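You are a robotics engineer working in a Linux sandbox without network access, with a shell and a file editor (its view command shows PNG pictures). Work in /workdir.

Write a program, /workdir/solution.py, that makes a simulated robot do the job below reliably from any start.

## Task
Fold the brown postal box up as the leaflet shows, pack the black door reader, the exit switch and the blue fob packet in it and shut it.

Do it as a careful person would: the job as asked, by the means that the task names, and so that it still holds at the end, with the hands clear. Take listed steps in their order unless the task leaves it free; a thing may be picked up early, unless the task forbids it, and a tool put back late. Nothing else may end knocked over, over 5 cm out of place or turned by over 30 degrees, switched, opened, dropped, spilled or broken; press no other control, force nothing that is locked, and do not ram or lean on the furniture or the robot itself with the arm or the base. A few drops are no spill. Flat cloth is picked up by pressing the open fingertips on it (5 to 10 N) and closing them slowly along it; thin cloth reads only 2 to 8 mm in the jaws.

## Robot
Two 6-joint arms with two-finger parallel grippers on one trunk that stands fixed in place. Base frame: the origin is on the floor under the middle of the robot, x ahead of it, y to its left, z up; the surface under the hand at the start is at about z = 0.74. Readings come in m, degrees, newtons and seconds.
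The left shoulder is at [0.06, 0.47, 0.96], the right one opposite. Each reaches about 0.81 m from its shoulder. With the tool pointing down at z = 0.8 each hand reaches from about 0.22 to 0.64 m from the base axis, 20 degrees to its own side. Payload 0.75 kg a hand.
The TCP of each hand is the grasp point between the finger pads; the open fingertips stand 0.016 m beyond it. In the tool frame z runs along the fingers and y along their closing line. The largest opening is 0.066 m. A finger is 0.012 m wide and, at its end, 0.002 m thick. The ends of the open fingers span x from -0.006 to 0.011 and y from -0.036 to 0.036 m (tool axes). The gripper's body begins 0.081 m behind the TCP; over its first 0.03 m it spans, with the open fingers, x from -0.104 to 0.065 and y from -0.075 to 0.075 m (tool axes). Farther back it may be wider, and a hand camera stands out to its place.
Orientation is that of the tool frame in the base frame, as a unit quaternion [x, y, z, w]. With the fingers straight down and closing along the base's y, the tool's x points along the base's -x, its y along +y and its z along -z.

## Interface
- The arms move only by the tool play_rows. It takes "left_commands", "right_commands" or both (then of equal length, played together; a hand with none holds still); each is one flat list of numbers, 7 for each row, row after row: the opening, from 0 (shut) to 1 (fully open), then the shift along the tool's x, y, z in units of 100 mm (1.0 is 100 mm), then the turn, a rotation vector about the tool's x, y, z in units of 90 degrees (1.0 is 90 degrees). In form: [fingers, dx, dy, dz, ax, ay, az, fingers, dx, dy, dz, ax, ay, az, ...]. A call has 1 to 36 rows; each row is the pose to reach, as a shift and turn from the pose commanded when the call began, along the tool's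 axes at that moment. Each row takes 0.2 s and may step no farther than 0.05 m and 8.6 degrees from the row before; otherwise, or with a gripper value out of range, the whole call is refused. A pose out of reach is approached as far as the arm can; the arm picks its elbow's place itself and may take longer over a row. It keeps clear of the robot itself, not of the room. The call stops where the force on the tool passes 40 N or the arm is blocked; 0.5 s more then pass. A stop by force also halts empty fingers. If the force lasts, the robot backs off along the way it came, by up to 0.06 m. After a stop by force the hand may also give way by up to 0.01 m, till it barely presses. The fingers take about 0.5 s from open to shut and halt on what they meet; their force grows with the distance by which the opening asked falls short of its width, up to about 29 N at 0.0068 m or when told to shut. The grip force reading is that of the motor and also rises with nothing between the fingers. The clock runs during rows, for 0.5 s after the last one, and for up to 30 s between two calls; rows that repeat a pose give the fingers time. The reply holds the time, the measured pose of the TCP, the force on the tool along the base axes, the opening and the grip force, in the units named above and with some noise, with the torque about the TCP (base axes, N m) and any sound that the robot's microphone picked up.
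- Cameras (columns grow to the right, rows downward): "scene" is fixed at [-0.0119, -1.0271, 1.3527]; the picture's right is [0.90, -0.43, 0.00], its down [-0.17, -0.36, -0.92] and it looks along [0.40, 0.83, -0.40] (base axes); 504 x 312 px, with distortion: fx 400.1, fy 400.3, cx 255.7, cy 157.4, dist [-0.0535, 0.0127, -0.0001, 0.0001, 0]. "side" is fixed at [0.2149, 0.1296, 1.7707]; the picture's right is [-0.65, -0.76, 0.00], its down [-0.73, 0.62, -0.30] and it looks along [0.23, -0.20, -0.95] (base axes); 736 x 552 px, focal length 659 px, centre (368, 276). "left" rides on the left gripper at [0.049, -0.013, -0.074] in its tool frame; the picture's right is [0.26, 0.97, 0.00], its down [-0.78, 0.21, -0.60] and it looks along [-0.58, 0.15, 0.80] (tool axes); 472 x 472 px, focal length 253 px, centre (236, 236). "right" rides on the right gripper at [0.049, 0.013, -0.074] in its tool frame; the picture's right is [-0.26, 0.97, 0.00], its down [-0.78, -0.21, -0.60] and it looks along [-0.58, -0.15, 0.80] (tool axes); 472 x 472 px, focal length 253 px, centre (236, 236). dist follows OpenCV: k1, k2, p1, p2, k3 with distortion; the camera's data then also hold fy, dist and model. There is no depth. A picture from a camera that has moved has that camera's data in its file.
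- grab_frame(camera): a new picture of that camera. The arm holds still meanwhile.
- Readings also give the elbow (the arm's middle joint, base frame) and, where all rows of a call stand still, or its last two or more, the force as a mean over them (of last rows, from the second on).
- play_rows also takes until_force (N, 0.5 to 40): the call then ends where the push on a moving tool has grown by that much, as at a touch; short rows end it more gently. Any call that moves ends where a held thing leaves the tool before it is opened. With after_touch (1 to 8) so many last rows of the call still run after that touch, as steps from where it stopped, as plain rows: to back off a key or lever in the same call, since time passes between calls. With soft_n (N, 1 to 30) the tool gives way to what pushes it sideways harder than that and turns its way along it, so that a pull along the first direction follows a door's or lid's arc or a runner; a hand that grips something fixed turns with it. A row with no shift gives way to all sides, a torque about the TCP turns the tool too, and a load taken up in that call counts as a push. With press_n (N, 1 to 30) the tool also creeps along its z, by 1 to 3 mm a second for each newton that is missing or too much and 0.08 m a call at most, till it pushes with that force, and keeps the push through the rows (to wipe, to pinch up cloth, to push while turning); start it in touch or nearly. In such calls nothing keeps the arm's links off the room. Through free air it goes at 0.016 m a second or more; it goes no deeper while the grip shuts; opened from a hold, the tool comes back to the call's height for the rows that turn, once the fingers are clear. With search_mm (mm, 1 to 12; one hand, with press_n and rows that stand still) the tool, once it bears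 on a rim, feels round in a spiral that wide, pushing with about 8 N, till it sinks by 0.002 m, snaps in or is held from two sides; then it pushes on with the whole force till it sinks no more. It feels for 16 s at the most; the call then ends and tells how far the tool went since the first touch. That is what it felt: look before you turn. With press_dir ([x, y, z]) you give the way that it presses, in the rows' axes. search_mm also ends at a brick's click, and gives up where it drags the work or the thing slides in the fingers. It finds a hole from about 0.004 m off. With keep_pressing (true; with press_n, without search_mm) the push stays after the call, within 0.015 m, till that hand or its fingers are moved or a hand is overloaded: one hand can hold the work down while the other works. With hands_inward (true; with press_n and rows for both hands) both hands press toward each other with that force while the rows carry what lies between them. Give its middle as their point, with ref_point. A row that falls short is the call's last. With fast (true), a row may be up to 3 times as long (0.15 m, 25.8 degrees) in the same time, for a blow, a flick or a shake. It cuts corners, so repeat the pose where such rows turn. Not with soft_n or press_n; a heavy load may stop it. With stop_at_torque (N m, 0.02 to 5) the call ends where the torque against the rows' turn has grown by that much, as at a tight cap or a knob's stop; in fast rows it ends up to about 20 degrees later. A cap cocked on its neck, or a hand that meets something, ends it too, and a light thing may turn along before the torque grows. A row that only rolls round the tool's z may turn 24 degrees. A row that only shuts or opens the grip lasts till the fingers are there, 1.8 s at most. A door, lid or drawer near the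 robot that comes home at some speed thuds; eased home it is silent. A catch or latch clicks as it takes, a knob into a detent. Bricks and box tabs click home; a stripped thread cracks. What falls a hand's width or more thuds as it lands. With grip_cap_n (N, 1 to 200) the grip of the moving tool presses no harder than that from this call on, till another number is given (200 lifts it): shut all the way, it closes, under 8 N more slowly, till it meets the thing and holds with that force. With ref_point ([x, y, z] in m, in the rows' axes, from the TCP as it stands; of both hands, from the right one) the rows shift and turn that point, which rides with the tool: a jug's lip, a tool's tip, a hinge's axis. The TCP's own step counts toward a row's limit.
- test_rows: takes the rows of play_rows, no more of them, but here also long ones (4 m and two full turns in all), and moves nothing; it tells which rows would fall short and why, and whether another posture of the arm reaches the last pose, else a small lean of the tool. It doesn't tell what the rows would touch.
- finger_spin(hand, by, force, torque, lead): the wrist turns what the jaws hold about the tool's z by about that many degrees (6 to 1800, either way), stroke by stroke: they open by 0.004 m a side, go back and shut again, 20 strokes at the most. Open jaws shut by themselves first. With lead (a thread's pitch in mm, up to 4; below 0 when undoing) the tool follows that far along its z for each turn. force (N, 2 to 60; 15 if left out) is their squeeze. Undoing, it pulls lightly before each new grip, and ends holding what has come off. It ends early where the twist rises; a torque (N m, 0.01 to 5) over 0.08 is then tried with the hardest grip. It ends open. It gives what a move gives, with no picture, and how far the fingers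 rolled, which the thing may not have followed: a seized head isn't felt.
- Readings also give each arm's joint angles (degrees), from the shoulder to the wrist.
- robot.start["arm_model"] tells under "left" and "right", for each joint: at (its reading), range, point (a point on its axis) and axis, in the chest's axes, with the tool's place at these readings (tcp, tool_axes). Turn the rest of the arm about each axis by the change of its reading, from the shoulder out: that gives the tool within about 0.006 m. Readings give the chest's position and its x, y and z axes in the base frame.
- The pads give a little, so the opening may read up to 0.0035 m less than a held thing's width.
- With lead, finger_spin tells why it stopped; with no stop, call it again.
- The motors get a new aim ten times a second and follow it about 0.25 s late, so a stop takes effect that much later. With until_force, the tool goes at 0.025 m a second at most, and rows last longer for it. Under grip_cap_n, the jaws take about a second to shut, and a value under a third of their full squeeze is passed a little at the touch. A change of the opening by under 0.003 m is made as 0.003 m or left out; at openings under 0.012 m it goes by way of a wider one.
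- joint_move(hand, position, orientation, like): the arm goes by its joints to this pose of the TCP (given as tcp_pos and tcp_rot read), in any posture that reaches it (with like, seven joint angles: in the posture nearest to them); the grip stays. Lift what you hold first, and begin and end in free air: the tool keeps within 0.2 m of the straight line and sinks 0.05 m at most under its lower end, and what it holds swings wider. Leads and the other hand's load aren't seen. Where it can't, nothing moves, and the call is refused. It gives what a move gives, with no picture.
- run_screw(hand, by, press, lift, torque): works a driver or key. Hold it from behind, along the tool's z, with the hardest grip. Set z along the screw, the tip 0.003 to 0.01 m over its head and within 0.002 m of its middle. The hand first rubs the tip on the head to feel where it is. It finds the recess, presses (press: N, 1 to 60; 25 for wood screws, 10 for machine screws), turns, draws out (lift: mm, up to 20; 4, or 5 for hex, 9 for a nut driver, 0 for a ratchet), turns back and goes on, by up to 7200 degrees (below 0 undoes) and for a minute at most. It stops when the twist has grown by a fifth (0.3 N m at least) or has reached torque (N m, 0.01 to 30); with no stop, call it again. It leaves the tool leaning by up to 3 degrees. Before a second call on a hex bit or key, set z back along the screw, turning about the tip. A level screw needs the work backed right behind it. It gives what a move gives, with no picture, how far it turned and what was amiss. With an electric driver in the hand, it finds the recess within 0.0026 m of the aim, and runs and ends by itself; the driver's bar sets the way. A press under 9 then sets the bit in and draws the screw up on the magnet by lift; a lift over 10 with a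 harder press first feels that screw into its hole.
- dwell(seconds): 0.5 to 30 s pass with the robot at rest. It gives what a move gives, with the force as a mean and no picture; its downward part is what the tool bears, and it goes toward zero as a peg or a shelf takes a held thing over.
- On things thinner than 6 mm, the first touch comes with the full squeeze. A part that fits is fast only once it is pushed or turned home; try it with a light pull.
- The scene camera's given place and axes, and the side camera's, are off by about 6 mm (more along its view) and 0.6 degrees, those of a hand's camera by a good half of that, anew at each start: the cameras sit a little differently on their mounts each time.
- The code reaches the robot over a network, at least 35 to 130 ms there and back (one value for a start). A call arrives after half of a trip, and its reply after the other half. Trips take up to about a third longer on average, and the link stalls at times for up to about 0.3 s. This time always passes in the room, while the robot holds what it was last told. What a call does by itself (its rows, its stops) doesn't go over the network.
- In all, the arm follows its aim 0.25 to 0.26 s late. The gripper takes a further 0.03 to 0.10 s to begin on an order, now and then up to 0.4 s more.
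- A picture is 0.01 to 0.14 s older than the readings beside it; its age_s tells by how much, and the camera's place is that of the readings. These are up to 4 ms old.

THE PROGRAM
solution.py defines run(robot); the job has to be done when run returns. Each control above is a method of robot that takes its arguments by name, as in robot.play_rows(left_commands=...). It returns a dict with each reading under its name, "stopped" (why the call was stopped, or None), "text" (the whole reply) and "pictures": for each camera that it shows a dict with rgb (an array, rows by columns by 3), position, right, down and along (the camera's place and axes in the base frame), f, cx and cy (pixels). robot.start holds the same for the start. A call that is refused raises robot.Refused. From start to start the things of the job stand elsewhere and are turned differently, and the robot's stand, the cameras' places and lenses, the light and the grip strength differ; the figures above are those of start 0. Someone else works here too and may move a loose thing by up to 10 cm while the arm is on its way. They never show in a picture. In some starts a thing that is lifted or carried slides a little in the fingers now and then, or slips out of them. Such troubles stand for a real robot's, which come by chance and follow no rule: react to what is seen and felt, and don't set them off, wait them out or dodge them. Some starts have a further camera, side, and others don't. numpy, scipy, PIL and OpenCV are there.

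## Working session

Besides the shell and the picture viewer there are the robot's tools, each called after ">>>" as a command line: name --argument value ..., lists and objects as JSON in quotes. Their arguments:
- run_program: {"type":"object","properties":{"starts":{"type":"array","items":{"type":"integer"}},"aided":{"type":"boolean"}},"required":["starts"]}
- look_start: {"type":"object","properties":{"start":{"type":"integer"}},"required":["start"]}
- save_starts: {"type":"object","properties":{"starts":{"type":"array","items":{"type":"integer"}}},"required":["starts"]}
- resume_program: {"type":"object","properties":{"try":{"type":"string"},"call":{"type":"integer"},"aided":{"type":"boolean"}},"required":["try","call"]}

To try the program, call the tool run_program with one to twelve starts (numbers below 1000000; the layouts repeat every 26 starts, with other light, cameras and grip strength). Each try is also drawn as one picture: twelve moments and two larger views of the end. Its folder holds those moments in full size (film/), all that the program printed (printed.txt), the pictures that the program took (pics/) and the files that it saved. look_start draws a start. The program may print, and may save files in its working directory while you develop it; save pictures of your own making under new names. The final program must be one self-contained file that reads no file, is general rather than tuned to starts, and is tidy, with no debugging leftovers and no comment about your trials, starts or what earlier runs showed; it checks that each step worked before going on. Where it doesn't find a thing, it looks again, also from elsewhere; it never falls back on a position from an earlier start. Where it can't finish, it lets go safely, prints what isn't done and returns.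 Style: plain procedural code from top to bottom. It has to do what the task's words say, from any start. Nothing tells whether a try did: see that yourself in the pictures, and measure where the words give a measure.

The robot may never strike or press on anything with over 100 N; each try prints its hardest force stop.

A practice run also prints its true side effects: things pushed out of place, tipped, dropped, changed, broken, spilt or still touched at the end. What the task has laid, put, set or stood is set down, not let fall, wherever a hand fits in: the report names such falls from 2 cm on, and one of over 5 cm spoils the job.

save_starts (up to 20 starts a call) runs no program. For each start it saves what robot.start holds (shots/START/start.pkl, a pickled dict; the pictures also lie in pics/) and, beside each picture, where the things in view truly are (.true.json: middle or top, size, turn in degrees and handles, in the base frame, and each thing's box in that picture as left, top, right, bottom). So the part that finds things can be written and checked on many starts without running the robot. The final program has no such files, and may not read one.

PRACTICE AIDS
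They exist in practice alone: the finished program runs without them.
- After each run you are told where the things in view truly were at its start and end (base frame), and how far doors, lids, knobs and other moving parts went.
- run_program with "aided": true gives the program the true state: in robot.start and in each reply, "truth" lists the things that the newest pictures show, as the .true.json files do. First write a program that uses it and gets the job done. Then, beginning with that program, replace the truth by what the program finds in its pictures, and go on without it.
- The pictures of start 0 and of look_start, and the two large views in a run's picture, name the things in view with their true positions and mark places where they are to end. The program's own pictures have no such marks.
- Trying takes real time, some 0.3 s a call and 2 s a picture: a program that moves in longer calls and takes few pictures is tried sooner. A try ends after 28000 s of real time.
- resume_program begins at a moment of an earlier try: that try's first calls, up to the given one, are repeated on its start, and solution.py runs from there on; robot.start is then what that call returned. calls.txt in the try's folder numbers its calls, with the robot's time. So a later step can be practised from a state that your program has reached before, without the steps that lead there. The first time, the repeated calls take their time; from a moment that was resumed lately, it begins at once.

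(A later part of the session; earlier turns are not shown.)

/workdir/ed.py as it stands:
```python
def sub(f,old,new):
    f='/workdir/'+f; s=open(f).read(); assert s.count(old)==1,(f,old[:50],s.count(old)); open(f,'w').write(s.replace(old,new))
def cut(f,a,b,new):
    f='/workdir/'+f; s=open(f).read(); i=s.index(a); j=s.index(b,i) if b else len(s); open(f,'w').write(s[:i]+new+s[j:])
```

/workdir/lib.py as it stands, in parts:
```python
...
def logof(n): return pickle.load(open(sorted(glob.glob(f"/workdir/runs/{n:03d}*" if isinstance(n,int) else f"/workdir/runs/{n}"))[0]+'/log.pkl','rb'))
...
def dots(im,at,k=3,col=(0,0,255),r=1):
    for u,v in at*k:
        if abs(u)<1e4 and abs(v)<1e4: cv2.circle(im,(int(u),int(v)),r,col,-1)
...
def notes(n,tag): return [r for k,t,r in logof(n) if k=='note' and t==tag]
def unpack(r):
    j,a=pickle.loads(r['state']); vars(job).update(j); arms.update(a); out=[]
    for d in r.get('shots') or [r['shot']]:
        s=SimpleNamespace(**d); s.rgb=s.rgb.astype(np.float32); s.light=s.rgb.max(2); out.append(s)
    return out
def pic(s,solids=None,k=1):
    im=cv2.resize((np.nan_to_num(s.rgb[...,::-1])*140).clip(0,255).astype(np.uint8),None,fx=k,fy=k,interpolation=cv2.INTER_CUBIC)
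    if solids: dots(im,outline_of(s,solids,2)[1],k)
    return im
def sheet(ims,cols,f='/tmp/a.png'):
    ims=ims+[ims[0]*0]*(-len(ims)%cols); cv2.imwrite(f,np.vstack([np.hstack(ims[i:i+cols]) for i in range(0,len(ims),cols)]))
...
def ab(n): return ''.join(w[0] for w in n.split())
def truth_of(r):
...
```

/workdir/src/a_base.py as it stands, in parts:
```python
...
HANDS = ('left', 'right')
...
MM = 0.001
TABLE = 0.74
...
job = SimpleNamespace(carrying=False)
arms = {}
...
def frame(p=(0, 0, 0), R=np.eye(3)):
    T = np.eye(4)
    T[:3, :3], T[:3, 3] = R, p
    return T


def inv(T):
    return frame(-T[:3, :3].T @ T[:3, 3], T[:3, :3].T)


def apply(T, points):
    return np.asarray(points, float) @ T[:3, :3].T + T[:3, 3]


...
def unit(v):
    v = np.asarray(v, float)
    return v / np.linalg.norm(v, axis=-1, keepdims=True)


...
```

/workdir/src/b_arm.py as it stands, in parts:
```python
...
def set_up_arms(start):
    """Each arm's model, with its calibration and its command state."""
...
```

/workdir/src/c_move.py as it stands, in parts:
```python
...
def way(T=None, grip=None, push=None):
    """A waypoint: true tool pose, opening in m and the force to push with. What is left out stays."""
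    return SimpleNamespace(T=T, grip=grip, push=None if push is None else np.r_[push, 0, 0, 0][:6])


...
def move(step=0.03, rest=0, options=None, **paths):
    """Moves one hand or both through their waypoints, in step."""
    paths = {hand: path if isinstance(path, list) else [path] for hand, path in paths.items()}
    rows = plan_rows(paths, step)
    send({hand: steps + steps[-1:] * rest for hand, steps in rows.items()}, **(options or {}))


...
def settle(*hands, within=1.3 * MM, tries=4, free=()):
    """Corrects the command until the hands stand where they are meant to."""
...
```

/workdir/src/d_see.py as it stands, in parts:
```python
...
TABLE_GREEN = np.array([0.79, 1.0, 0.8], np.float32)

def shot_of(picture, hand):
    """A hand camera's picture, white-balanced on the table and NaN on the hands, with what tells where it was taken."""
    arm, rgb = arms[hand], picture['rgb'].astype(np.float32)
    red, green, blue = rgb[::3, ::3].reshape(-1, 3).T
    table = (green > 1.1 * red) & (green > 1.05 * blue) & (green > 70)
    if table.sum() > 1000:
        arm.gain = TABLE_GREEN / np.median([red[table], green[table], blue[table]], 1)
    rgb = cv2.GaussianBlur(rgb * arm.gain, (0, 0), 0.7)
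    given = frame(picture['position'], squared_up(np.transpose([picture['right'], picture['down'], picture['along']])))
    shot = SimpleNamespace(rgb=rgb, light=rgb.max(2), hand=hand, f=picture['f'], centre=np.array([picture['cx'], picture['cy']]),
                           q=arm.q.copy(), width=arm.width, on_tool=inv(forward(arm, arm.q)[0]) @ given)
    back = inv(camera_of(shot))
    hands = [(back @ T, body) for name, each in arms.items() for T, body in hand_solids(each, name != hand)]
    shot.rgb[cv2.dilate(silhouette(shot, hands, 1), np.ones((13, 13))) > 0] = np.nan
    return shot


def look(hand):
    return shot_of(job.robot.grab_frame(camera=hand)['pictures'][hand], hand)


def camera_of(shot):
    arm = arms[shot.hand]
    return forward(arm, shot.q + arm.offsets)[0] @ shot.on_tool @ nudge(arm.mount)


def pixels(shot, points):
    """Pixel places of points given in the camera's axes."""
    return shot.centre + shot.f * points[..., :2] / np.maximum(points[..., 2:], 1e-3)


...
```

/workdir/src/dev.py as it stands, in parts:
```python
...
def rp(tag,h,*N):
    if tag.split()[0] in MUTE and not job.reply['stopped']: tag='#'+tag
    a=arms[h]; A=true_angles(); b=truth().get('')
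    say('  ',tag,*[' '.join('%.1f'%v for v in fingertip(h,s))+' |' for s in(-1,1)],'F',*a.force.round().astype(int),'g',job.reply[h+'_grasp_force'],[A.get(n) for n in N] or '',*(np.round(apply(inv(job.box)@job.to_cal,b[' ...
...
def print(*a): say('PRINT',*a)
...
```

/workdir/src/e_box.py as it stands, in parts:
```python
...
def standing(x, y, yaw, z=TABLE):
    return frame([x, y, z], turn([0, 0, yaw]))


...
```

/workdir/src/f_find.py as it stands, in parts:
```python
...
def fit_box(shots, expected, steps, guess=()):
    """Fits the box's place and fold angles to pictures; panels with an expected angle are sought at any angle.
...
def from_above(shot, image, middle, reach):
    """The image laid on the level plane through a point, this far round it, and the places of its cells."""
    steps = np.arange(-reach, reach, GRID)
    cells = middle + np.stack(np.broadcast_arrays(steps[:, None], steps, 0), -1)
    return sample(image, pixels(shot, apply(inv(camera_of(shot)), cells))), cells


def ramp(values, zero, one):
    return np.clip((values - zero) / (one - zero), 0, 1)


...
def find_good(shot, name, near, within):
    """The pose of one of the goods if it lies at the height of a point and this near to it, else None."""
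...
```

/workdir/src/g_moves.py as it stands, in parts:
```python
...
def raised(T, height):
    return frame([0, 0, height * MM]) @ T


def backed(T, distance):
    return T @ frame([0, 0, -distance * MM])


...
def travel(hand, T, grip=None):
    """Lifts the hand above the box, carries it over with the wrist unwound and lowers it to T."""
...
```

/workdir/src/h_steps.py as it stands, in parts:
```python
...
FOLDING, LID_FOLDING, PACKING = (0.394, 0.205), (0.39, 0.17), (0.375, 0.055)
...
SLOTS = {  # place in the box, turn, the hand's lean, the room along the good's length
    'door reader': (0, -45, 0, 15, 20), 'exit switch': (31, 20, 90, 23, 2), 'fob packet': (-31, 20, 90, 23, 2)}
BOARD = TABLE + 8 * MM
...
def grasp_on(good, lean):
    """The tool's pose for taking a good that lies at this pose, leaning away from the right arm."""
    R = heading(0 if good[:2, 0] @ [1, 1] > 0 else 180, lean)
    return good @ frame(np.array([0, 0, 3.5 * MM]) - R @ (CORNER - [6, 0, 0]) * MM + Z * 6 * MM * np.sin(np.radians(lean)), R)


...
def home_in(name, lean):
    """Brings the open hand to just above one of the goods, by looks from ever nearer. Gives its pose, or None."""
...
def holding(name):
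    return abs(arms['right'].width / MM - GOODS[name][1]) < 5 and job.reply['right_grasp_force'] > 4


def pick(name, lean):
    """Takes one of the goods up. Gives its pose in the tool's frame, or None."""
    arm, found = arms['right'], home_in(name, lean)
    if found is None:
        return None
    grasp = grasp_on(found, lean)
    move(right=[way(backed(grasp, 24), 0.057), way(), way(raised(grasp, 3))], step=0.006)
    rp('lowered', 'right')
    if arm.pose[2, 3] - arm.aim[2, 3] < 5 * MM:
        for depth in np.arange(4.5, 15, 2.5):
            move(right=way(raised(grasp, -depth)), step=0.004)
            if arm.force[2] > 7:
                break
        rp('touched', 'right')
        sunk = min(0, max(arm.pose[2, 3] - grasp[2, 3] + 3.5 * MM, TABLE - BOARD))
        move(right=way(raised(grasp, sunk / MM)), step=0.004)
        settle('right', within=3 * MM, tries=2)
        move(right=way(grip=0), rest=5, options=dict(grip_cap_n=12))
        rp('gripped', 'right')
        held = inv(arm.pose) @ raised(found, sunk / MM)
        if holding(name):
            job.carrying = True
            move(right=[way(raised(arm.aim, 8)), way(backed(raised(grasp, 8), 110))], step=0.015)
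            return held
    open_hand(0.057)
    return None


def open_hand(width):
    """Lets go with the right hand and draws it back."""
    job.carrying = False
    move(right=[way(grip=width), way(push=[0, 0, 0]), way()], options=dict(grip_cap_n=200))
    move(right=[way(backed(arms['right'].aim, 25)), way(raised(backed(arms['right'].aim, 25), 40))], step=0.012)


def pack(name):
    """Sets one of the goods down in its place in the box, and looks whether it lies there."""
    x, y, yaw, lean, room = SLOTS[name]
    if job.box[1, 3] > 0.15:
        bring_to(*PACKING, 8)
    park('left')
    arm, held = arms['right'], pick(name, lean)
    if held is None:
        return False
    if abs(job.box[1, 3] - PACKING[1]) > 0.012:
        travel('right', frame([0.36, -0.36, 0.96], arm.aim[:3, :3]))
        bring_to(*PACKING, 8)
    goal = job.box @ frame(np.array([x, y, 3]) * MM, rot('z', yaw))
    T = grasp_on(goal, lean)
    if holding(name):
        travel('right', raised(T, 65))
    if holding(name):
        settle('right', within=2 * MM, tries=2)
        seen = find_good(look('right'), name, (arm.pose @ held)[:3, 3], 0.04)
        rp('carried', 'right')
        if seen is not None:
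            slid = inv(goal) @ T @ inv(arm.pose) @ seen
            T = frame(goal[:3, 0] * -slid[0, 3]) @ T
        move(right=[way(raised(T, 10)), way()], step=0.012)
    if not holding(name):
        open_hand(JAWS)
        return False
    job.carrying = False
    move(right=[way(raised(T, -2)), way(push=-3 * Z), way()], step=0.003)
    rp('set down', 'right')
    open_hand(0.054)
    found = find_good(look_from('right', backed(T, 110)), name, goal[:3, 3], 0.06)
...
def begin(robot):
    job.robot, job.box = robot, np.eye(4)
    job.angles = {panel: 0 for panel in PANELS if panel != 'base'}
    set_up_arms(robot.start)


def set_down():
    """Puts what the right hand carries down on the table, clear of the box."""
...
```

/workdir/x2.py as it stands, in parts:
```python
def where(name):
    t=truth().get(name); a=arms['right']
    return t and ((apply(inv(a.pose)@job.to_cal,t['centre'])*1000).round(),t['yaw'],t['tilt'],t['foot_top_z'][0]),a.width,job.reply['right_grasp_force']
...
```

View /tmp/a.png

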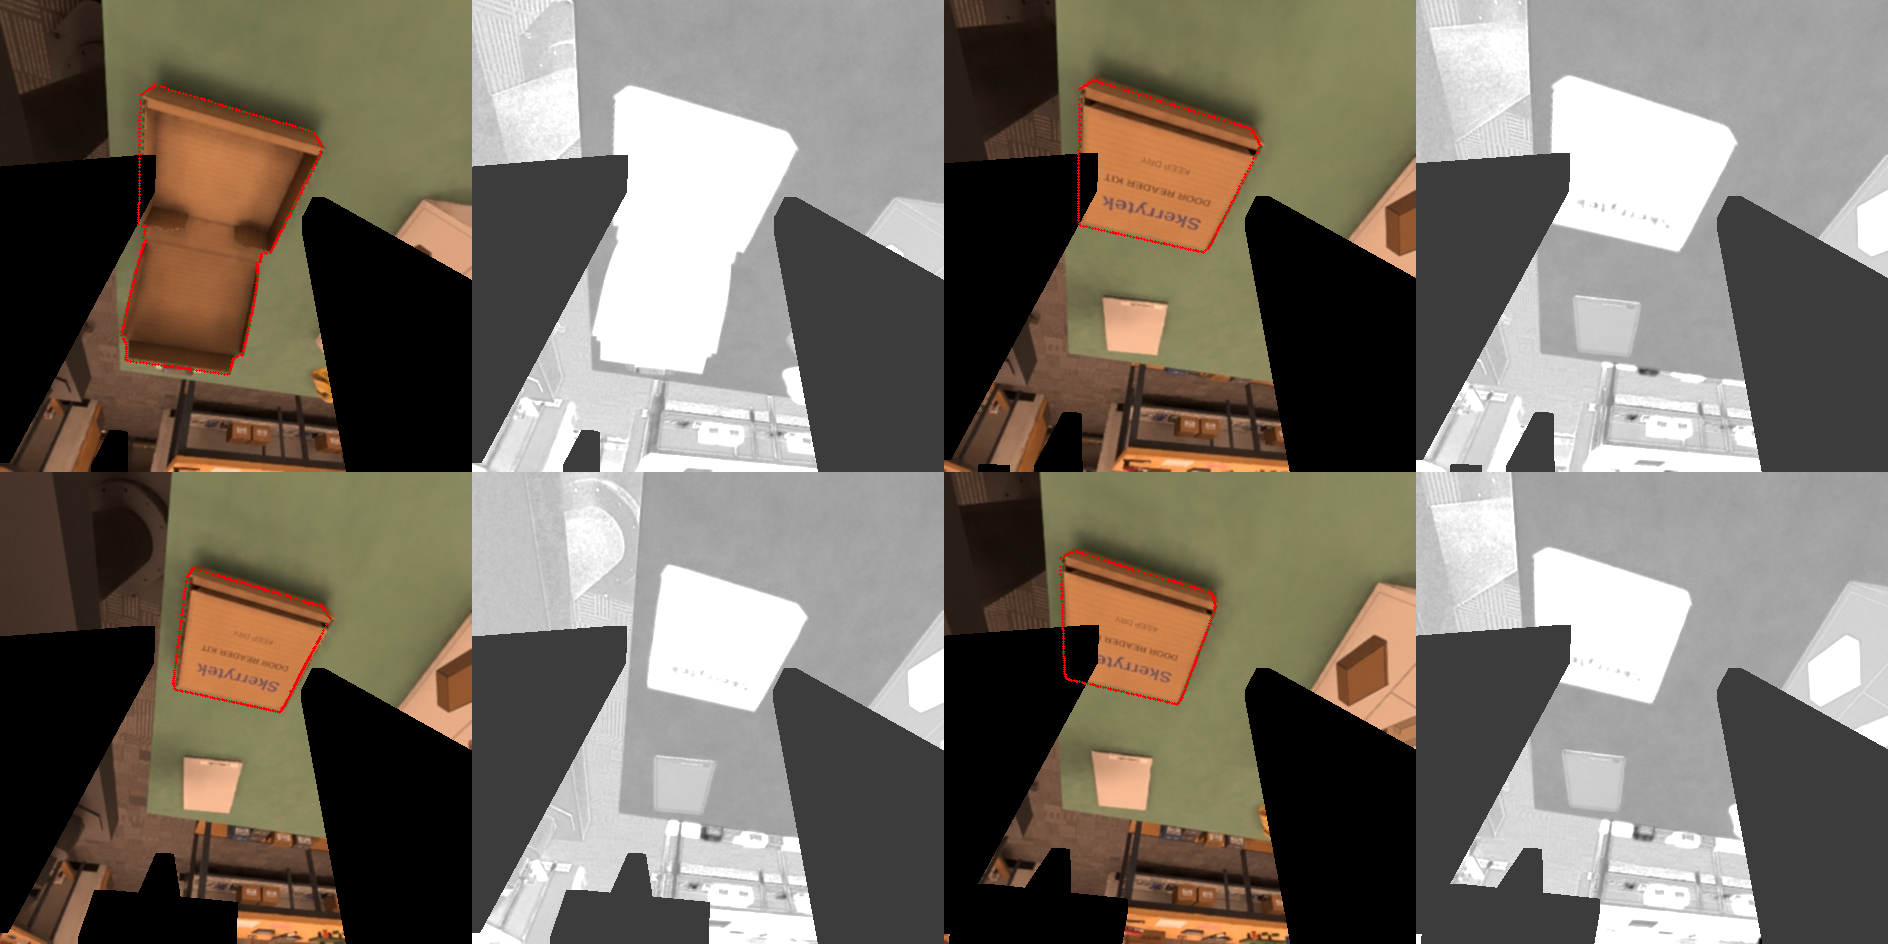

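```bash
cd /workdir && cat > wb.py <<'E'
from lib import *
import os
rows=[]; seen=set()
for d in sorted(glob.glob('runs/0[5-9]*_start*'),reverse=True):
    s=d.split('start')[1]
    if s in seen: continue
    ok=False
    for h in HANDS:
        F=sorted(glob.glob(f'{d}/pics/*_{h}.png'))
        if len(F)<15: continue
        ok=True; out=[]
        for f in F:
            im=cv2.imread(f)[...,::-1].astype(np.float32)
            r,g,b=im[::3,::3].reshape(-1,3).T
            old=(g>1.1*r)&(g>1.05*b)&(g>70)
            q=g*g/(r*b+1); new=(q>1.3)&(q<2.1)&(g>70)&(r<1.15*g)&(b<1.15*g)
            m=lambda t:np.median([r[t],g[t],b[t]],1) if t.sum()>1000 else np.full(3,np.nan)
            a,c=m(old),m(new); out.append([a[0]/a[1],a[2]/a[1],c[0]/c[1],c[2]/c[1],c[1],c[1]**2/c[0]/c[2]])
        o=np.array(out); rows.append((s,h[0],*np.nanmedian(o,0),np.isnan(o[:,0]).mean(),np.isnan(o[:,2]).mean(),np.nanmax(np.abs(o[:,2:4]-np.nanmedian(o[:,2:4],0))),np.nanmax(np.abs(o[:,:2]-np.nanmedian(o[:,:2],0)))))
    if ok: seen.add(s)
A=np.array([r[2:] for r in rows]); print(len(rows))
for k,n in ((2,'R/G'),(3,'B/G'),(4,'G'),(5,'q'),(7,'nan new'),(8,'dev new'),(9,'dev old')):
    o=np.argsort(A[:,k]); print(n,[(rows[i][0]+rows[i][1],round(A[i,k],2)) for i in list(o[:4])+list(o[-5:])])
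E
python3 wb.py 2>&1 | grep -v Warn | sed 's/np.float[0-9]*//g'
```

```text
  o=np.array(out); rows.append((s,h[0],*np.nanmedian(o,0),np.isnan(o[:,0]).mean(),np.isnan(o[:,2]).mean(),np.nanmax(np.abs(o[:,2:4]-np.nanmedian(o[:,2:4],0))),np.nanmax(np.abs(o[:,:2]-np.nanmedian(o[:,:2],0)))))
152
R/G [('185r', (0.71)), ('144r', (0.71)), ('172r', (0.72)), ('159l', (0.72)), ('199l', (0.85)), ('160l', (0.85)), ('55l', (0.86)), ('168l', (0.89)), ('196l', (1.01))]
B/G [('55r', (0.69)), ('196l', (0.69)), ('55l', (0.73)), ('134l', (0.74)), ('192r', (0.86)), ('185r', (0.87)), ('159l', (0.87)), ('139l', (0.88)), ('139r', (0.89))]
G [('57r', (96.0)), ('53l', (98.0)), ('163l', (102.0)), ('167l', (104.0)), ('194r', (163.0)), ('168r', (164.5)), ('192l', (167.0)), ('187r', (168.0)), ('169l', (169.0))]
q [('196l', (1.43)), ('139r', (1.45)), ('149l', (1.49)), ('139l', (1.49)), ('191r', (1.68)), ('157r', (1.68)), ('155l', (1.68)), ('136r', (1.7)), ('55r', (1.84))]
nan new [('200l', (0.0)), ('199l', (0.0)), ('197r', (0.0)), ('198l', (0.0)), ('137l', (0.04)), ('50l', (0.06)), ('160r', (0.06)), ('154r', (0.07)), ('187r', (0.08))]
dev new [('50l', (0.01)), ('189l', (0.01)), ('165l', (0.01)), ('52l', (0.01)), ('146r', (0.03)), ('67r', (0.03)), ('169r', (0.03)), ('134l', (0.03)), ('60r', (0.04))]
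dev old [('50l', (0.01)), ('165l', (0.01)), ('182l', (0.01)), ('190l', (0.01)), ('185r', (0.03)), ('67r', (0.03)), ('169r', (0.03)), ('170r', (0.04)), ('196l', (nan))]
```

```bash
cd /workdir && cat > /tmp/p.py <<'E'
import sys; sys.path.insert(0,'/workdir')
from ed import *
cut('src/d_see.py','def shot_of(',"    given = frame(",'''def balanced(arm, rgb):
    """The picture with its colours scaled so that the table has its usual green, whatever the camera's colour cast."""
    for _ in range(2):
        red, green, blue = (rgb[::3, ::3] * arm.gain).reshape(-1, 3).T
        greenness = green ** 2 / (red * blue + 1e-6)
        table = (greenness > 1.27) & (greenness < 2.3) & (red < 1.3 * green) & (blue < 1.2 * green) & (green > 0.45)
        if table.sum() > 1000:
            arm.gain = arm.gain * TABLE_GREEN / np.median([red[table], green[table], blue[table]], 1)
    return cv2.GaussianBlur(rgb * arm.gain, (0, 0), 0.7)


def shot_of(picture, hand):
    """A hand camera's picture, balanced and NaN on the hands, with what tells where it was taken."""
    arm = arms[hand]
    rgb = balanced(arm, picture['rgb'].astype(np.float32))
''')
E
python3 /tmp/p.py; cat > wb2.py <<'E'
from lib import *
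seen=set(); rows=[]
casts=[(1,1,1),(1.45,1,.7),(.7,1,1.4),(1.08,.95,1.08),(.88,1.03,.88)]
for d in sorted(glob.glob('runs/07[5-9]_start*'),reverse=True):
    s=d.split('start')[1]
    if s in seen: continue
    for h in HANDS:
        F=sorted(glob.glob(f'{d}/pics/*_{h}.png'))[1:]
        if len(F)<15: continue
        seen.add(s); A=[SimpleNamespace(gain=1/140) for c in casts]; dev=[]; dold=[]
        for f in F:
            im=cv2.imread(f)[...,::-1].astype(np.float32)
            for a,c in zip(A,casts): assert balanced(a,(im*np.float32(c)).clip(0,255)).dtype==np.float32
            dev.append([np.abs(np.log(a.gain*c/A[0].gain)-np.log(a.gain*c/A[0].gain)[1]).max() for a,c in zip(A[1:],casts[1:])])
            r,g,b=im[::3,::3].reshape(-1,3).T; old=(g>1.1*r)&(g>1.05*b)&(g>70)
            if old.sum()>1000: dold.append(np.log(TABLE_GREEN/np.median([r[old],g[old],b[old]],1)/A[0].gain))
        dold=np.array(dold) if dold else np.zeros((1,3))
        rows.append((s+h[0],*np.max(dev,0),np.abs(dold[:,1]).max(),np.abs(dold-dold[:,1:2]).max()))
A=np.array([r[1:] for r in rows])
for k in range(A.shape[1]): print([(rows[i][0],'%.3f'%A[i,k]) for i in np.argsort(-A[:,k])[:5]])
E
python3 wb2.py
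```

```text
Traceback (most recent call last):
  File "/workdir/wb2.py", line 14, in <module>
    dev.append([np.abs(np.log(a.gain*c/A[0].gain)-np.log(a.gain*c/A[0].gain)[1]).max() for a,c in zip(A[1:],casts[1:])])
                              ~~~~~~^~
TypeError: can't multiply sequence by non-int of type 'float'
```

```bash
cd /workdir && cat > ih.py <<'E'
from lib import *
# in-hand looks: true offset of the good in the tool frame against the expected one, and the estimate's error
rows=[]
for d in sorted(glob.glob('runs/07[1569]_start*')):
    for r in notes(d[5:],'find_good'):
        if r['within']!=0.04: continue
        s=unpack(r)[0]; B,A,T=truth_of(r); t=T.get(r['name'])
        if not t: continue
        c=apply(job.to_cal,t['centre'])-[0,0,0.009]; ax=job.box[:3,0] if r['name']=='door reader' else job.box[:3,1]
        f=find_good(s,r['name'],r['near'],0.04)
        rows.append((d[5:8]+'/'+d[14:],ab(r['name']),(c-r['near'])@ax*1000,(c-r['near'])[2]*1000,t['tilt'],np.nan if f is None else (f[:3,3]-c)@ax*1000,job.quality[0]))
for n in ('dr','es','fp'):
    R=[r for r in rows if r[1]==n]; A=np.array([r[2:] for r in R]); print(n,len(R),'mean',np.nanmean(A,0),'std',np.nanstd(A,0),'none',np.isnan(A[:,3]).sum())
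    for r in R:
        if abs(r[2])>5 or abs(r[3])>4 or r[4]>3 or not abs(r[5])<5: print('  ',r[0],np.array(r[2:]))
E
python3 ih.py
```

```text
dr 47 mean [2.33 0.6  0.74 0.94 0.58] std [1.78 1.73 1.21 1.54 0.08] none 5
   071/161 [ 4.77 -0.62  1.     nan  0.44]
   071/163 [ 2.68 -2.99  4.     nan  0.46]
   071/164 [ 8.18 -2.61  7.     nan  0.36]
   075/175 [ 5.21  0.44  0.   -0.95  0.56]
   076/172 [0.36 0.84 1.    nan 0.48]
   076/180 [ 5.27 -1.45  0.    0.85  0.51]
   076/182 [1.75 4.02 0.   2.48 0.68]
   076/187 [ 5.37 -1.02  1.     nan  0.43]
   079/199 [0.76 4.48 1.   2.18 0.53]
es 46 mean [ 1.78  0.23  0.72 -1.37  0.95] std [1.7  1.63 0.71 1.61 0.08] none 0
   075/179 [ 1.36 -4.86  3.   -4.43  0.69]
   079/200 [ 5.29 -0.88  0.   -3.67  0.92]
fp 48 mean [ 0.55 -0.62  0.94  1.9   0.65] std [1.55 2.32 1.23 3.53 0.04] none 0
   071/159 [ 1.68 -4.58  4.   -5.41  0.76]
   075/176 [2.48 0.55 1.   5.94 0.62]
   079/198 [ -1.69 -12.68   7.   -15.37   0.51]
   079/198 [ 5.71  0.19  1.   11.36  0.63]
```

```bash
cd /workdir && sed -i 's/np.log(a.gain\*c\/A\[0\].gain)/np.log(a.gain*np.array(c)\/A[0].gain)/g' wb2.py && python3 wb2.py; cat > ih2.py <<'E'
from lib import *
ims=[]
for d in ('079_start198','079_start199'):
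    for r in notes(d,'find_good'):
        if r['within']!=0.04: continue
        ims.append(pic(unpack(r)[0]))
sheet(ims[:8],4)
E
python3 ih2.py
```

```text
[('196l', '0.638'), ('180r', '0.458'), ('180l', '0.453'), ('178l', '0.451'), ('183r', '0.447')]
[('187r', '0.435'), ('187l', '0.413'), ('169l', '0.391'), ('183r', '0.374'), ('192l', '0.355')]
[('187r', '0.606'), ('168r', '0.547'), ('182r', '0.539'), ('196l', '0.395'), ('168l', '0.386')]
[('190l', '0.453'), ('178l', '0.451'), ('199l', '0.445'), ('189l', '0.440'), ('186l', '0.438')]
[('182r', '0.770'), ('174r', '0.627'), ('200r', '0.567'), ('184r', '0.388'), ('187r', '0.306')]
[('187r', '0.398'), ('182r', '0.396'), ('200r', '0.387'), ('174r', '0.384'), ('184r', '0.371')]
```

View /tmp/a.png

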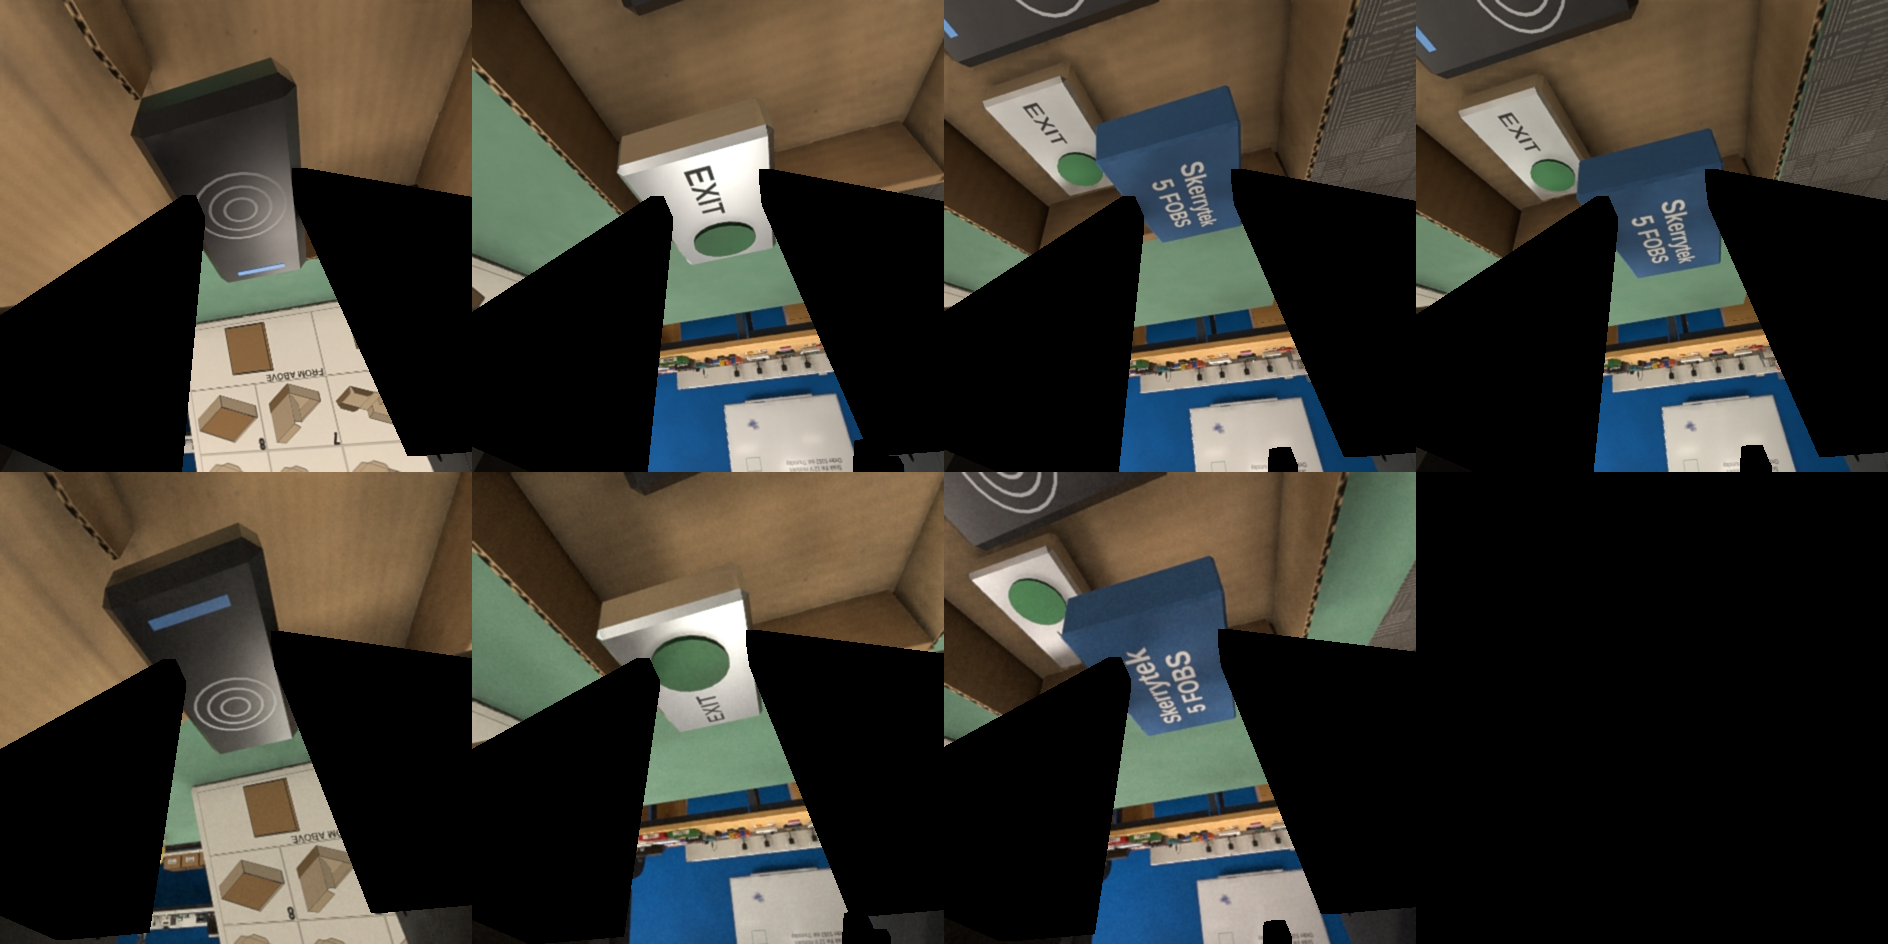

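```bash
cd /workdir && cat > /tmp/p.py <<'E'
import sys; sys.path.insert(0,'/workdir')
from ed import *
cut('src/d_see.py','def balanced(',"    given = frame(",'''def shot_of(picture, hand):
    """A hand camera's picture, white-balanced on the table and NaN on the hands, with what tells where it was taken."""
    arm, rgb = arms[hand], picture['rgb'].astype(np.float32)
    red, green, blue = (rgb[::3, ::3] * arm.gain).reshape(-1, 3).T
    table = (green > 1.1 * red) & (green > 1.05 * blue) & (green > 0.5) & (green < 1.5 * red)
    if table.sum() > 1000:
        arm.gain = arm.gain * TABLE_GREEN / np.median([red[table], green[table], blue[table]], 1)
    rgb = cv2.GaussianBlur(rgb * arm.gain, (0, 0), 0.7)
''')
sub('src/f_find.py','def ramp(','''def learn_colour_cast(picture, hand):
    """Sets a camera's white balance by the least red part of the tabletop, which is the bare table."""
    shot, middle = shot_of(picture, hand), np.array([0.48, 0.28 if hand == 'left' else -0.28, TABLE])
    colours = np.array([from_above(shot, shot.rgb[..., k].copy(), middle, 0.26)[0].ravel() for k in range(3)])
    colours = colours[:, colours.min(0) > 0.1]
    order = np.argsort(colours[0] / colours[1])
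    arms[hand].gain = arms[hand].gain * TABLE_GREEN / np.median(colours[:, order[:len(order) // 3]], 1)


def ramp(''')
sub('src/h_steps.py',"    set_up_arms(robot.start)\n","    set_up_arms(robot.start)\n    for hand in HANDS:\n        learn_colour_cast(robot.start['pictures'][hand], hand)\n")
E
python3 /tmp/p.py; cat > wb2.py <<'E'
from lib import *
seen=set(); rows=[]
casts=[(1,1,1),(1.45,1,.7),(.7,1,1.4),(1.08,.9,1.08),(.85,1.05,.85)]
for d in sorted(glob.glob('runs/07[1569]_start*'),reverse=True):
    s=d.split('start')[1]
    if s in seen: continue
    seen.add(s); L=logof(d[5:]); st=L[0][2]
    for h in HANDS:
        P=[r['pictures'][h] for k,a,r in L if k=='grab_frame' and a['camera']==h]; G=[]
        for c in casts:
            set_up_arms(st); cast=lambda p:{**p,'rgb':(p['rgb']*np.array(c)).clip(0,255)}
            learn_colour_cast(cast(st['pictures'][h]),h); g=[arms[h].gain*c]
            for p in (P if c in casts[:2] else P[:2]):
                assert shot_of(cast(p),h).rgb.dtype==np.float32; g.append(arms[h].gain*c)
            G.append(np.log(g))
        G=[g-g[:,1:2] for g in G]; ref=np.median(G[0],0)
        rows.append((s+h[0],max(np.abs(g[0]-ref).max() for g in G),max(np.abs(g[1]-ref).max() for g in G),np.abs(G[0][1:]-ref).max(),np.abs(G[1][1:]-ref).max()))
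A=np.array([r[1:] for r in rows])
for k in range(A.shape[1]): print([(rows[i][0],'%.3f'%A[i,k]) for i in np.argsort(-A[:,k])[:6]])
E
time python3 wb2.py
```

```text
[('180r', '0.021'), ('196r', '0.017'), ('169r', '0.017'), ('178l', '0.017'), ('188l', '0.017'), ('181r', '0.017')]
[('174r', '0.016'), ('178r', '0.015'), ('166r', '0.012'), ('163l', '0.012'), ('181r', '0.012'), ('171r', '0.011')]
[('169r', '0.038'), ('179r', '0.033'), ('156r', '0.031'), ('157r', '0.031'), ('197r', '0.031'), ('191r', '0.031')]
[('168r', '0.486'), ('194r', '0.357'), ('169r', '0.321'), ('179r', '0.309'), ('199r', '0.298'), ('160r', '0.294')]
real	1m35.223s
user	1m33.039s
sys	0m2.065s
```

```bash
cd /workdir && cat > /tmp/p.py <<'E'
import sys; sys.path.insert(0,'/workdir')
from ed import *
sub('src/d_see.py',"""    red, green, blue = (rgb[::3, ::3] * arm.gain).reshape(-1, 3).T
""","""    some = rgb[::3, ::3].reshape(-1, 3)
    red, green, blue = (some[some.max(1) < 240] * arm.gain).T
""")
cut('src/h_steps.py','def pick(','def open_hand(','''def pick(name, lean):
    """Feels for the surface beside one of the goods and takes it up. Tells whether the hand holds it.
    What lies lower than the board also lies that much farther ahead than it seemed to the slanting camera."""
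    arm, found = arms['right'], home_in(name, lean)
    if found is None:
        return False
    grasp = grasp_on(found, lean)
    move(right=[way(backed(grasp, 24), 0.057), way(), way(raised(grasp, 3))], step=0.006)
    rp('lowered', 'right')
    if arm.pose[2, 3] - arm.aim[2, 3] < 5 * MM:
        for depth in np.arange(4.5, 15, 2.5):
            move(right=way(raised(grasp, -depth)), step=0.004)
            if arm.force[2] > 7:
                break
        rp('touched', 'right')
        lower = np.clip(grasp[2, 3] - arm.pose[2, 3] - 3.5 * MM, 0, BOARD - TABLE)
        move(right=way(frame(lower * (unit(grasp[:3, 2] * [1, 1, 0]) - Z)) @ grasp), step=0.004)
        settle('right', within=3 * MM, tries=2)
        move(right=way(grip=0), rest=5, options=dict(grip_cap_n=12))
        rp('gripped', 'right')
        if holding(name):
            job.carrying = True
            move(right=[way(raised(arm.aim, 8)), way(backed(raised(grasp, 8), 110))], step=0.015)
            return True
    open_hand(0.057)
    return False


''')
sub('src/h_steps.py',"""    arm, held = arms['right'], pick(name, lean)
    if held is None:
        return False
    if abs(job.box[1, 3] - PACKING[1]) > 0.012:
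        travel('right', frame([0.36, -0.36, 0.96], arm.aim[:3, :3]))""","""    if not pick(name, lean):
        return False
    if holding(name) and abs(job.box[1, 3] - PACKING[1]) > 0.012:
        travel('right', frame([0.36, -0.36, 0.96], arms['right'].aim[:3, :3]))""")
cut('src/h_steps.py',"        seen = find_good(look('right'), name, (arm.pose @ held)","        move(right=[way(raised(T, 10)), way()]","        rp('carried', 'right')\n")
sub('src/h_steps.py',"(31, 20, 90, 23, 2), 'fob packet': (-31, 20, 90, 23, 2)","(31, 22, 90, 23, 3), 'fob packet': (-31, 23, 90, 23, 3)")
E
python3 /tmp/p.py; python3 wb2.py; sed -n '/^def pack/,/^def look_at/p' src/h_steps.py
```

```text
[('180r', '0.021'), ('196r', '0.017'), ('169r', '0.017'), ('178l', '0.017'), ('188l', '0.017'), ('181r', '0.017')]
[('174r', '0.016'), ('178r', '0.015'), ('166r', '0.012'), ('163l', '0.012'), ('181r', '0.012'), ('171r', '0.011')]
[('169r', '0.038'), ('179r', '0.033'), ('156r', '0.031'), ('157r', '0.031'), ('197r', '0.031'), ('191r', '0.031')]
[('169r', '0.038'), ('179r', '0.033'), ('156r', '0.031'), ('157r', '0.031'), ('197r', '0.031'), ('191r', '0.031')]
def pack(name):
    """Sets one of the goods down in its place in the box, and looks whether it lies there."""
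    x, y, yaw, lean, room = SLOTS[name]
    if job.box[1, 3] > 0.15:
        bring_to(*PACKING, 8)
    park('left')
    if not pick(name, lean):
        return False
    if holding(name) and abs(job.box[1, 3] - PACKING[1]) > 0.012:
        travel('right', frame([0.36, -0.36, 0.96], arms['right'].aim[:3, :3]))
        bring_to(*PACKING, 8)
    goal = job.box @ frame(np.array([x, y, 3]) * MM, rot('z', yaw))
    T = grasp_on(goal, lean)
    if holding(name):
        travel('right', raised(T, 65))
    if holding(name):
        settle('right', within=2 * MM, tries=2)
        rp('carried', 'right')
        move(right=[way(raised(T, 10)), way()], step=0.012)
    if not holding(name):
        open_hand(JAWS)
        return False
    job.carrying = False
    move(right=[way(raised(T, -2)), way(push=-3 * Z), way()], step=0.003)
    rp('set down', 'right')
    open_hand(0.054)
    found = find_good(look_from('right', backed(T, 110)), name, goal[:3, 3], 0.06)
    rp_packed(name, found)
    return found is not None and apart(goal, found, room) < 10


def look_at_lid():
```

```bash
cd /workdir && cat > /tmp/p.py <<'E'
import sys; sys.path.insert(0,'/workdir')
from ed import *
sub('src/d_see.py',"    rgb = cv2.GaussianBlur(rgb * arm.gain, (0, 0), 0.7)\n","    rgb = cv2.GaussianBlur(np.where(rgb > 245, (rgb * arm.gain).max(2, keepdims=True), rgb * arm.gain), (0, 0), 0.7)\n")
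E
python3 /tmp/p.py; cat > wb3.py <<'E'
from lib import *
casts=[(1,1,1),(1.3,1,.85),(.78,1,1.25)]
G={c:[] for c in casts}; Bx={c:[] for c in casts}
for d in sorted(glob.glob('runs/'+sys.argv[1]+'_start*')):
    L=logof(d[5:]); st=L[0][2]
    for c in casts:
        cast=lambda p:{**p,'rgb':(p['rgb']*np.array(c)).clip(0,255)}
        set_up_arms(st); g={}
        for h in HANDS: learn_colour_cast(cast(st['pictures'][h]),h); g[h]=arms[h].gain
        i=0
        for k,a,r in L:
            if k=='grab_frame': h=a['camera']; p=r['pictures'][h]
            if k=='note' and a in('find_good','fit_box'):
                if a=='find_good' and r['within']==0.04: continue
                if a=='fit_box':
                    i+=1
                    if len(r['shots'])>1 or i%3 or dict(r['guess']).get('back wall')==49: continue
                unpack(r); arms[h].gain=g[h]; s=shot_of(cast(p),h); g[h]=arms[h].gain; B,A,T=truth_of(r)
                if a=='find_good':
                    f=find_good(s,r['name'],r['near'],r['within']); t=T.get(r['name'])
                    if t: G[c].append((d[14:],r['n'],ab(r['name']),job.quality[0],99 if f is None else np.linalg.norm((f[:3,3]-apply(job.to_cal,t['centre']))[:2])*1000))
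                else: Bx[c].append((round(fit_box([s],r['expected'],r['steps'],r['guess'])[2],2),d[14:],r['n']))
for c in casts:
    print(c,len(G[c]),len(Bx[c]),sorted(Bx[c])[:4])
    for n in('dr','es','fp'): R=[r for r in G[c] if r[2]==n]; print('  ',n,'q',np.percentile([r[3] for r in R],[0,10,50]),'bad',[(r[0],r[1],round(r[3],2),round(r[4])) for r in R if r[4]>9])
E
(python3 wb3.py 076 > /tmp/a.txt 2>&1 &) ; time python3 wb3.py 079 | sed 's/np.float[0-9]*//g'; sleep 5; sed 's/np.float[0-9]*//g' /tmp/a.txt
```

```text
(1, 1, 1) 159 125 [((0.36), '199', 47), ((0.45), '199', 14), ((0.46), '195', 14), ((0.47), '195', 47)]
   dr q [0.45 0.61 0.83] bad [('194', 403, (0.45), 99), ('196', 439, (0.48), 99), ('196', 442, (0.47), 99), ('197', 399, (0.47), 99)]
   es q [1.05 1.09 1.2 ] bad []
   fp q [0.16 0.79 0.92] bad [('198', 555, (0.16), 99), ('198', 558, (0.17), 99), ('198', 561, (0.16), 99)]
(1.3, 1, 0.85) 159 125 [((0.36), '199', 47), ((0.44), '199', 14), ((0.46), '195', 14), ((0.48), '195', 47)]
   dr q [0.45 0.61 0.83] bad [('194', 403, (0.45), 99), ('196', 439, (0.48), 99), ('196', 442, (0.47), 99), ('197', 399, (0.47), 99)]
   es q [1.05 1.08 1.18] bad []
   fp q [0.16 0.79 0.92] bad [('198', 555, (0.16), 99), ('198', 558, (0.17), 99), ('198', 561, (0.16), 99)]
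(0.78, 1, 1.25) 159 125 [((0.36), '199', 47), ((0.45), '199', 14), ((0.46), '195', 14), ((0.47), '195', 47)]
   dr q [0.45 0.61 0.83] bad [('194', 403, (0.45), 99), ('196', 439, (0.48), 99), ('196', 442, (0.47), 99), ('197', 399, (0.47), 99)]
   es q [1.05 1.09 1.2 ] bad []
   fp q [0.16 0.79 0.92] bad [('198', 555, (0.16), 99), ('198', 558, (0.17), 99), ('198', 561, (0.16), 99)]
(1, 1, 1) 149 118 [((0.41), '181', 47), ((0.42), '189', 14), ((0.42), '189', 47), ((0.43), '181', 14)]
   dr q [0.19 0.62 0.78] bad [('182', 414, (0.43), 99), ('187', 450, (0.22), 99), ('187', 453, (0.19), 99), ('187', 456, (0.37), 99), ('187', 459, (0.43), 99)]
   es q [0.86 1.08 1.17] bad []
   fp q [0.39 0.87 0.92] bad [('183', 491, (0.39), 99)]
(1.3, 1, 0.85) 149 118 [((0.34), '187', 14), ((0.41), '181', 47), ((0.42), '189', 14), ((0.42), '189', 47)]
   dr q [0.19 0.62 0.78] bad [('182', 414, (0.43), 99), ('187', 450, (0.22), 99), ('187', 453, (0.19), 99), ('187', 456, (0.37), 99), ('187', 459, (0.43), 99)]
   es q [0.85 1.08 1.17] bad []
   fp q [0.39 0.87 0.92] bad [('183', 491, (0.39), 99)]
(0.78, 1, 1.25) 149 118 [((0.41), '181', 47), ((0.42), '189', 14), ((0.42), '189', 47), ((0.43), '181', 14)]
   dr q [0.19 0.62 0.78] bad [('182', 414, (0.43), 99), ('187', 450, (0.22), 99), ('187', 453, (0.19), 99), ('187', 456, (0.37), 99), ('187', 459, (0.43), 99)]
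   es q [0.86 1.08 1.17] bad []
   fp q [0.39 0.87 0.92] bad [('183', 491, (0.39), 99)]
real	5m40.437s
user	5m36.959s
sys	0m0.853s
```

```bash
cd /workdir && cat > v2.py <<'E'
from lib import *
ims=[]
for d,ns in (('079_start194',(403,)),('079_start196',(439,442,445)),('079_start197',(399,)),('076_start182',(414,)),('075_start170',(478,483))):
    for r in notes(d,'find_good'):
        if r['n'] in ns:
            s=unpack(r)[0]; B,A,T=truth_of(r); t=T['door reader']; im=pic(s)
            P=standing(*apply(job.to_cal,t['centre'])[:2],np.radians(t['yaw']),0.766)
            dots(im,pixels(s,apply(inv(camera_of(s))@P,[[x*.045,y*.022,0] for x in(-1,1) for y in(-1,1)])),1,r=2); ims.append(im[:360]); find_good(s,r['name'],r['near'],r['within']); print(d,r['n'],job.quality[0],t['centre'])
sheet(ims,4)
E
python3 v2.py
```

```text
079_start194 403 0.44553626 [0.564, -0.238, 0.757]
079_start196 439 0.47589278 [0.424, -0.474, 0.757]
079_start196 442 0.47076696 [0.424, -0.474, 0.757]
079_start196 445 0.823992 [0.424, -0.474, 0.757]
079_start197 399 0.47220415 [0.567, -0.272, 0.757]
076_start182 414 0.4303159 [0.563, -0.262, 0.757]
075_start170 478 0.44111633 [0.437, -0.446, 0.757]
075_start170 483 0.47603023 [0.437, -0.446, 0.757]
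```

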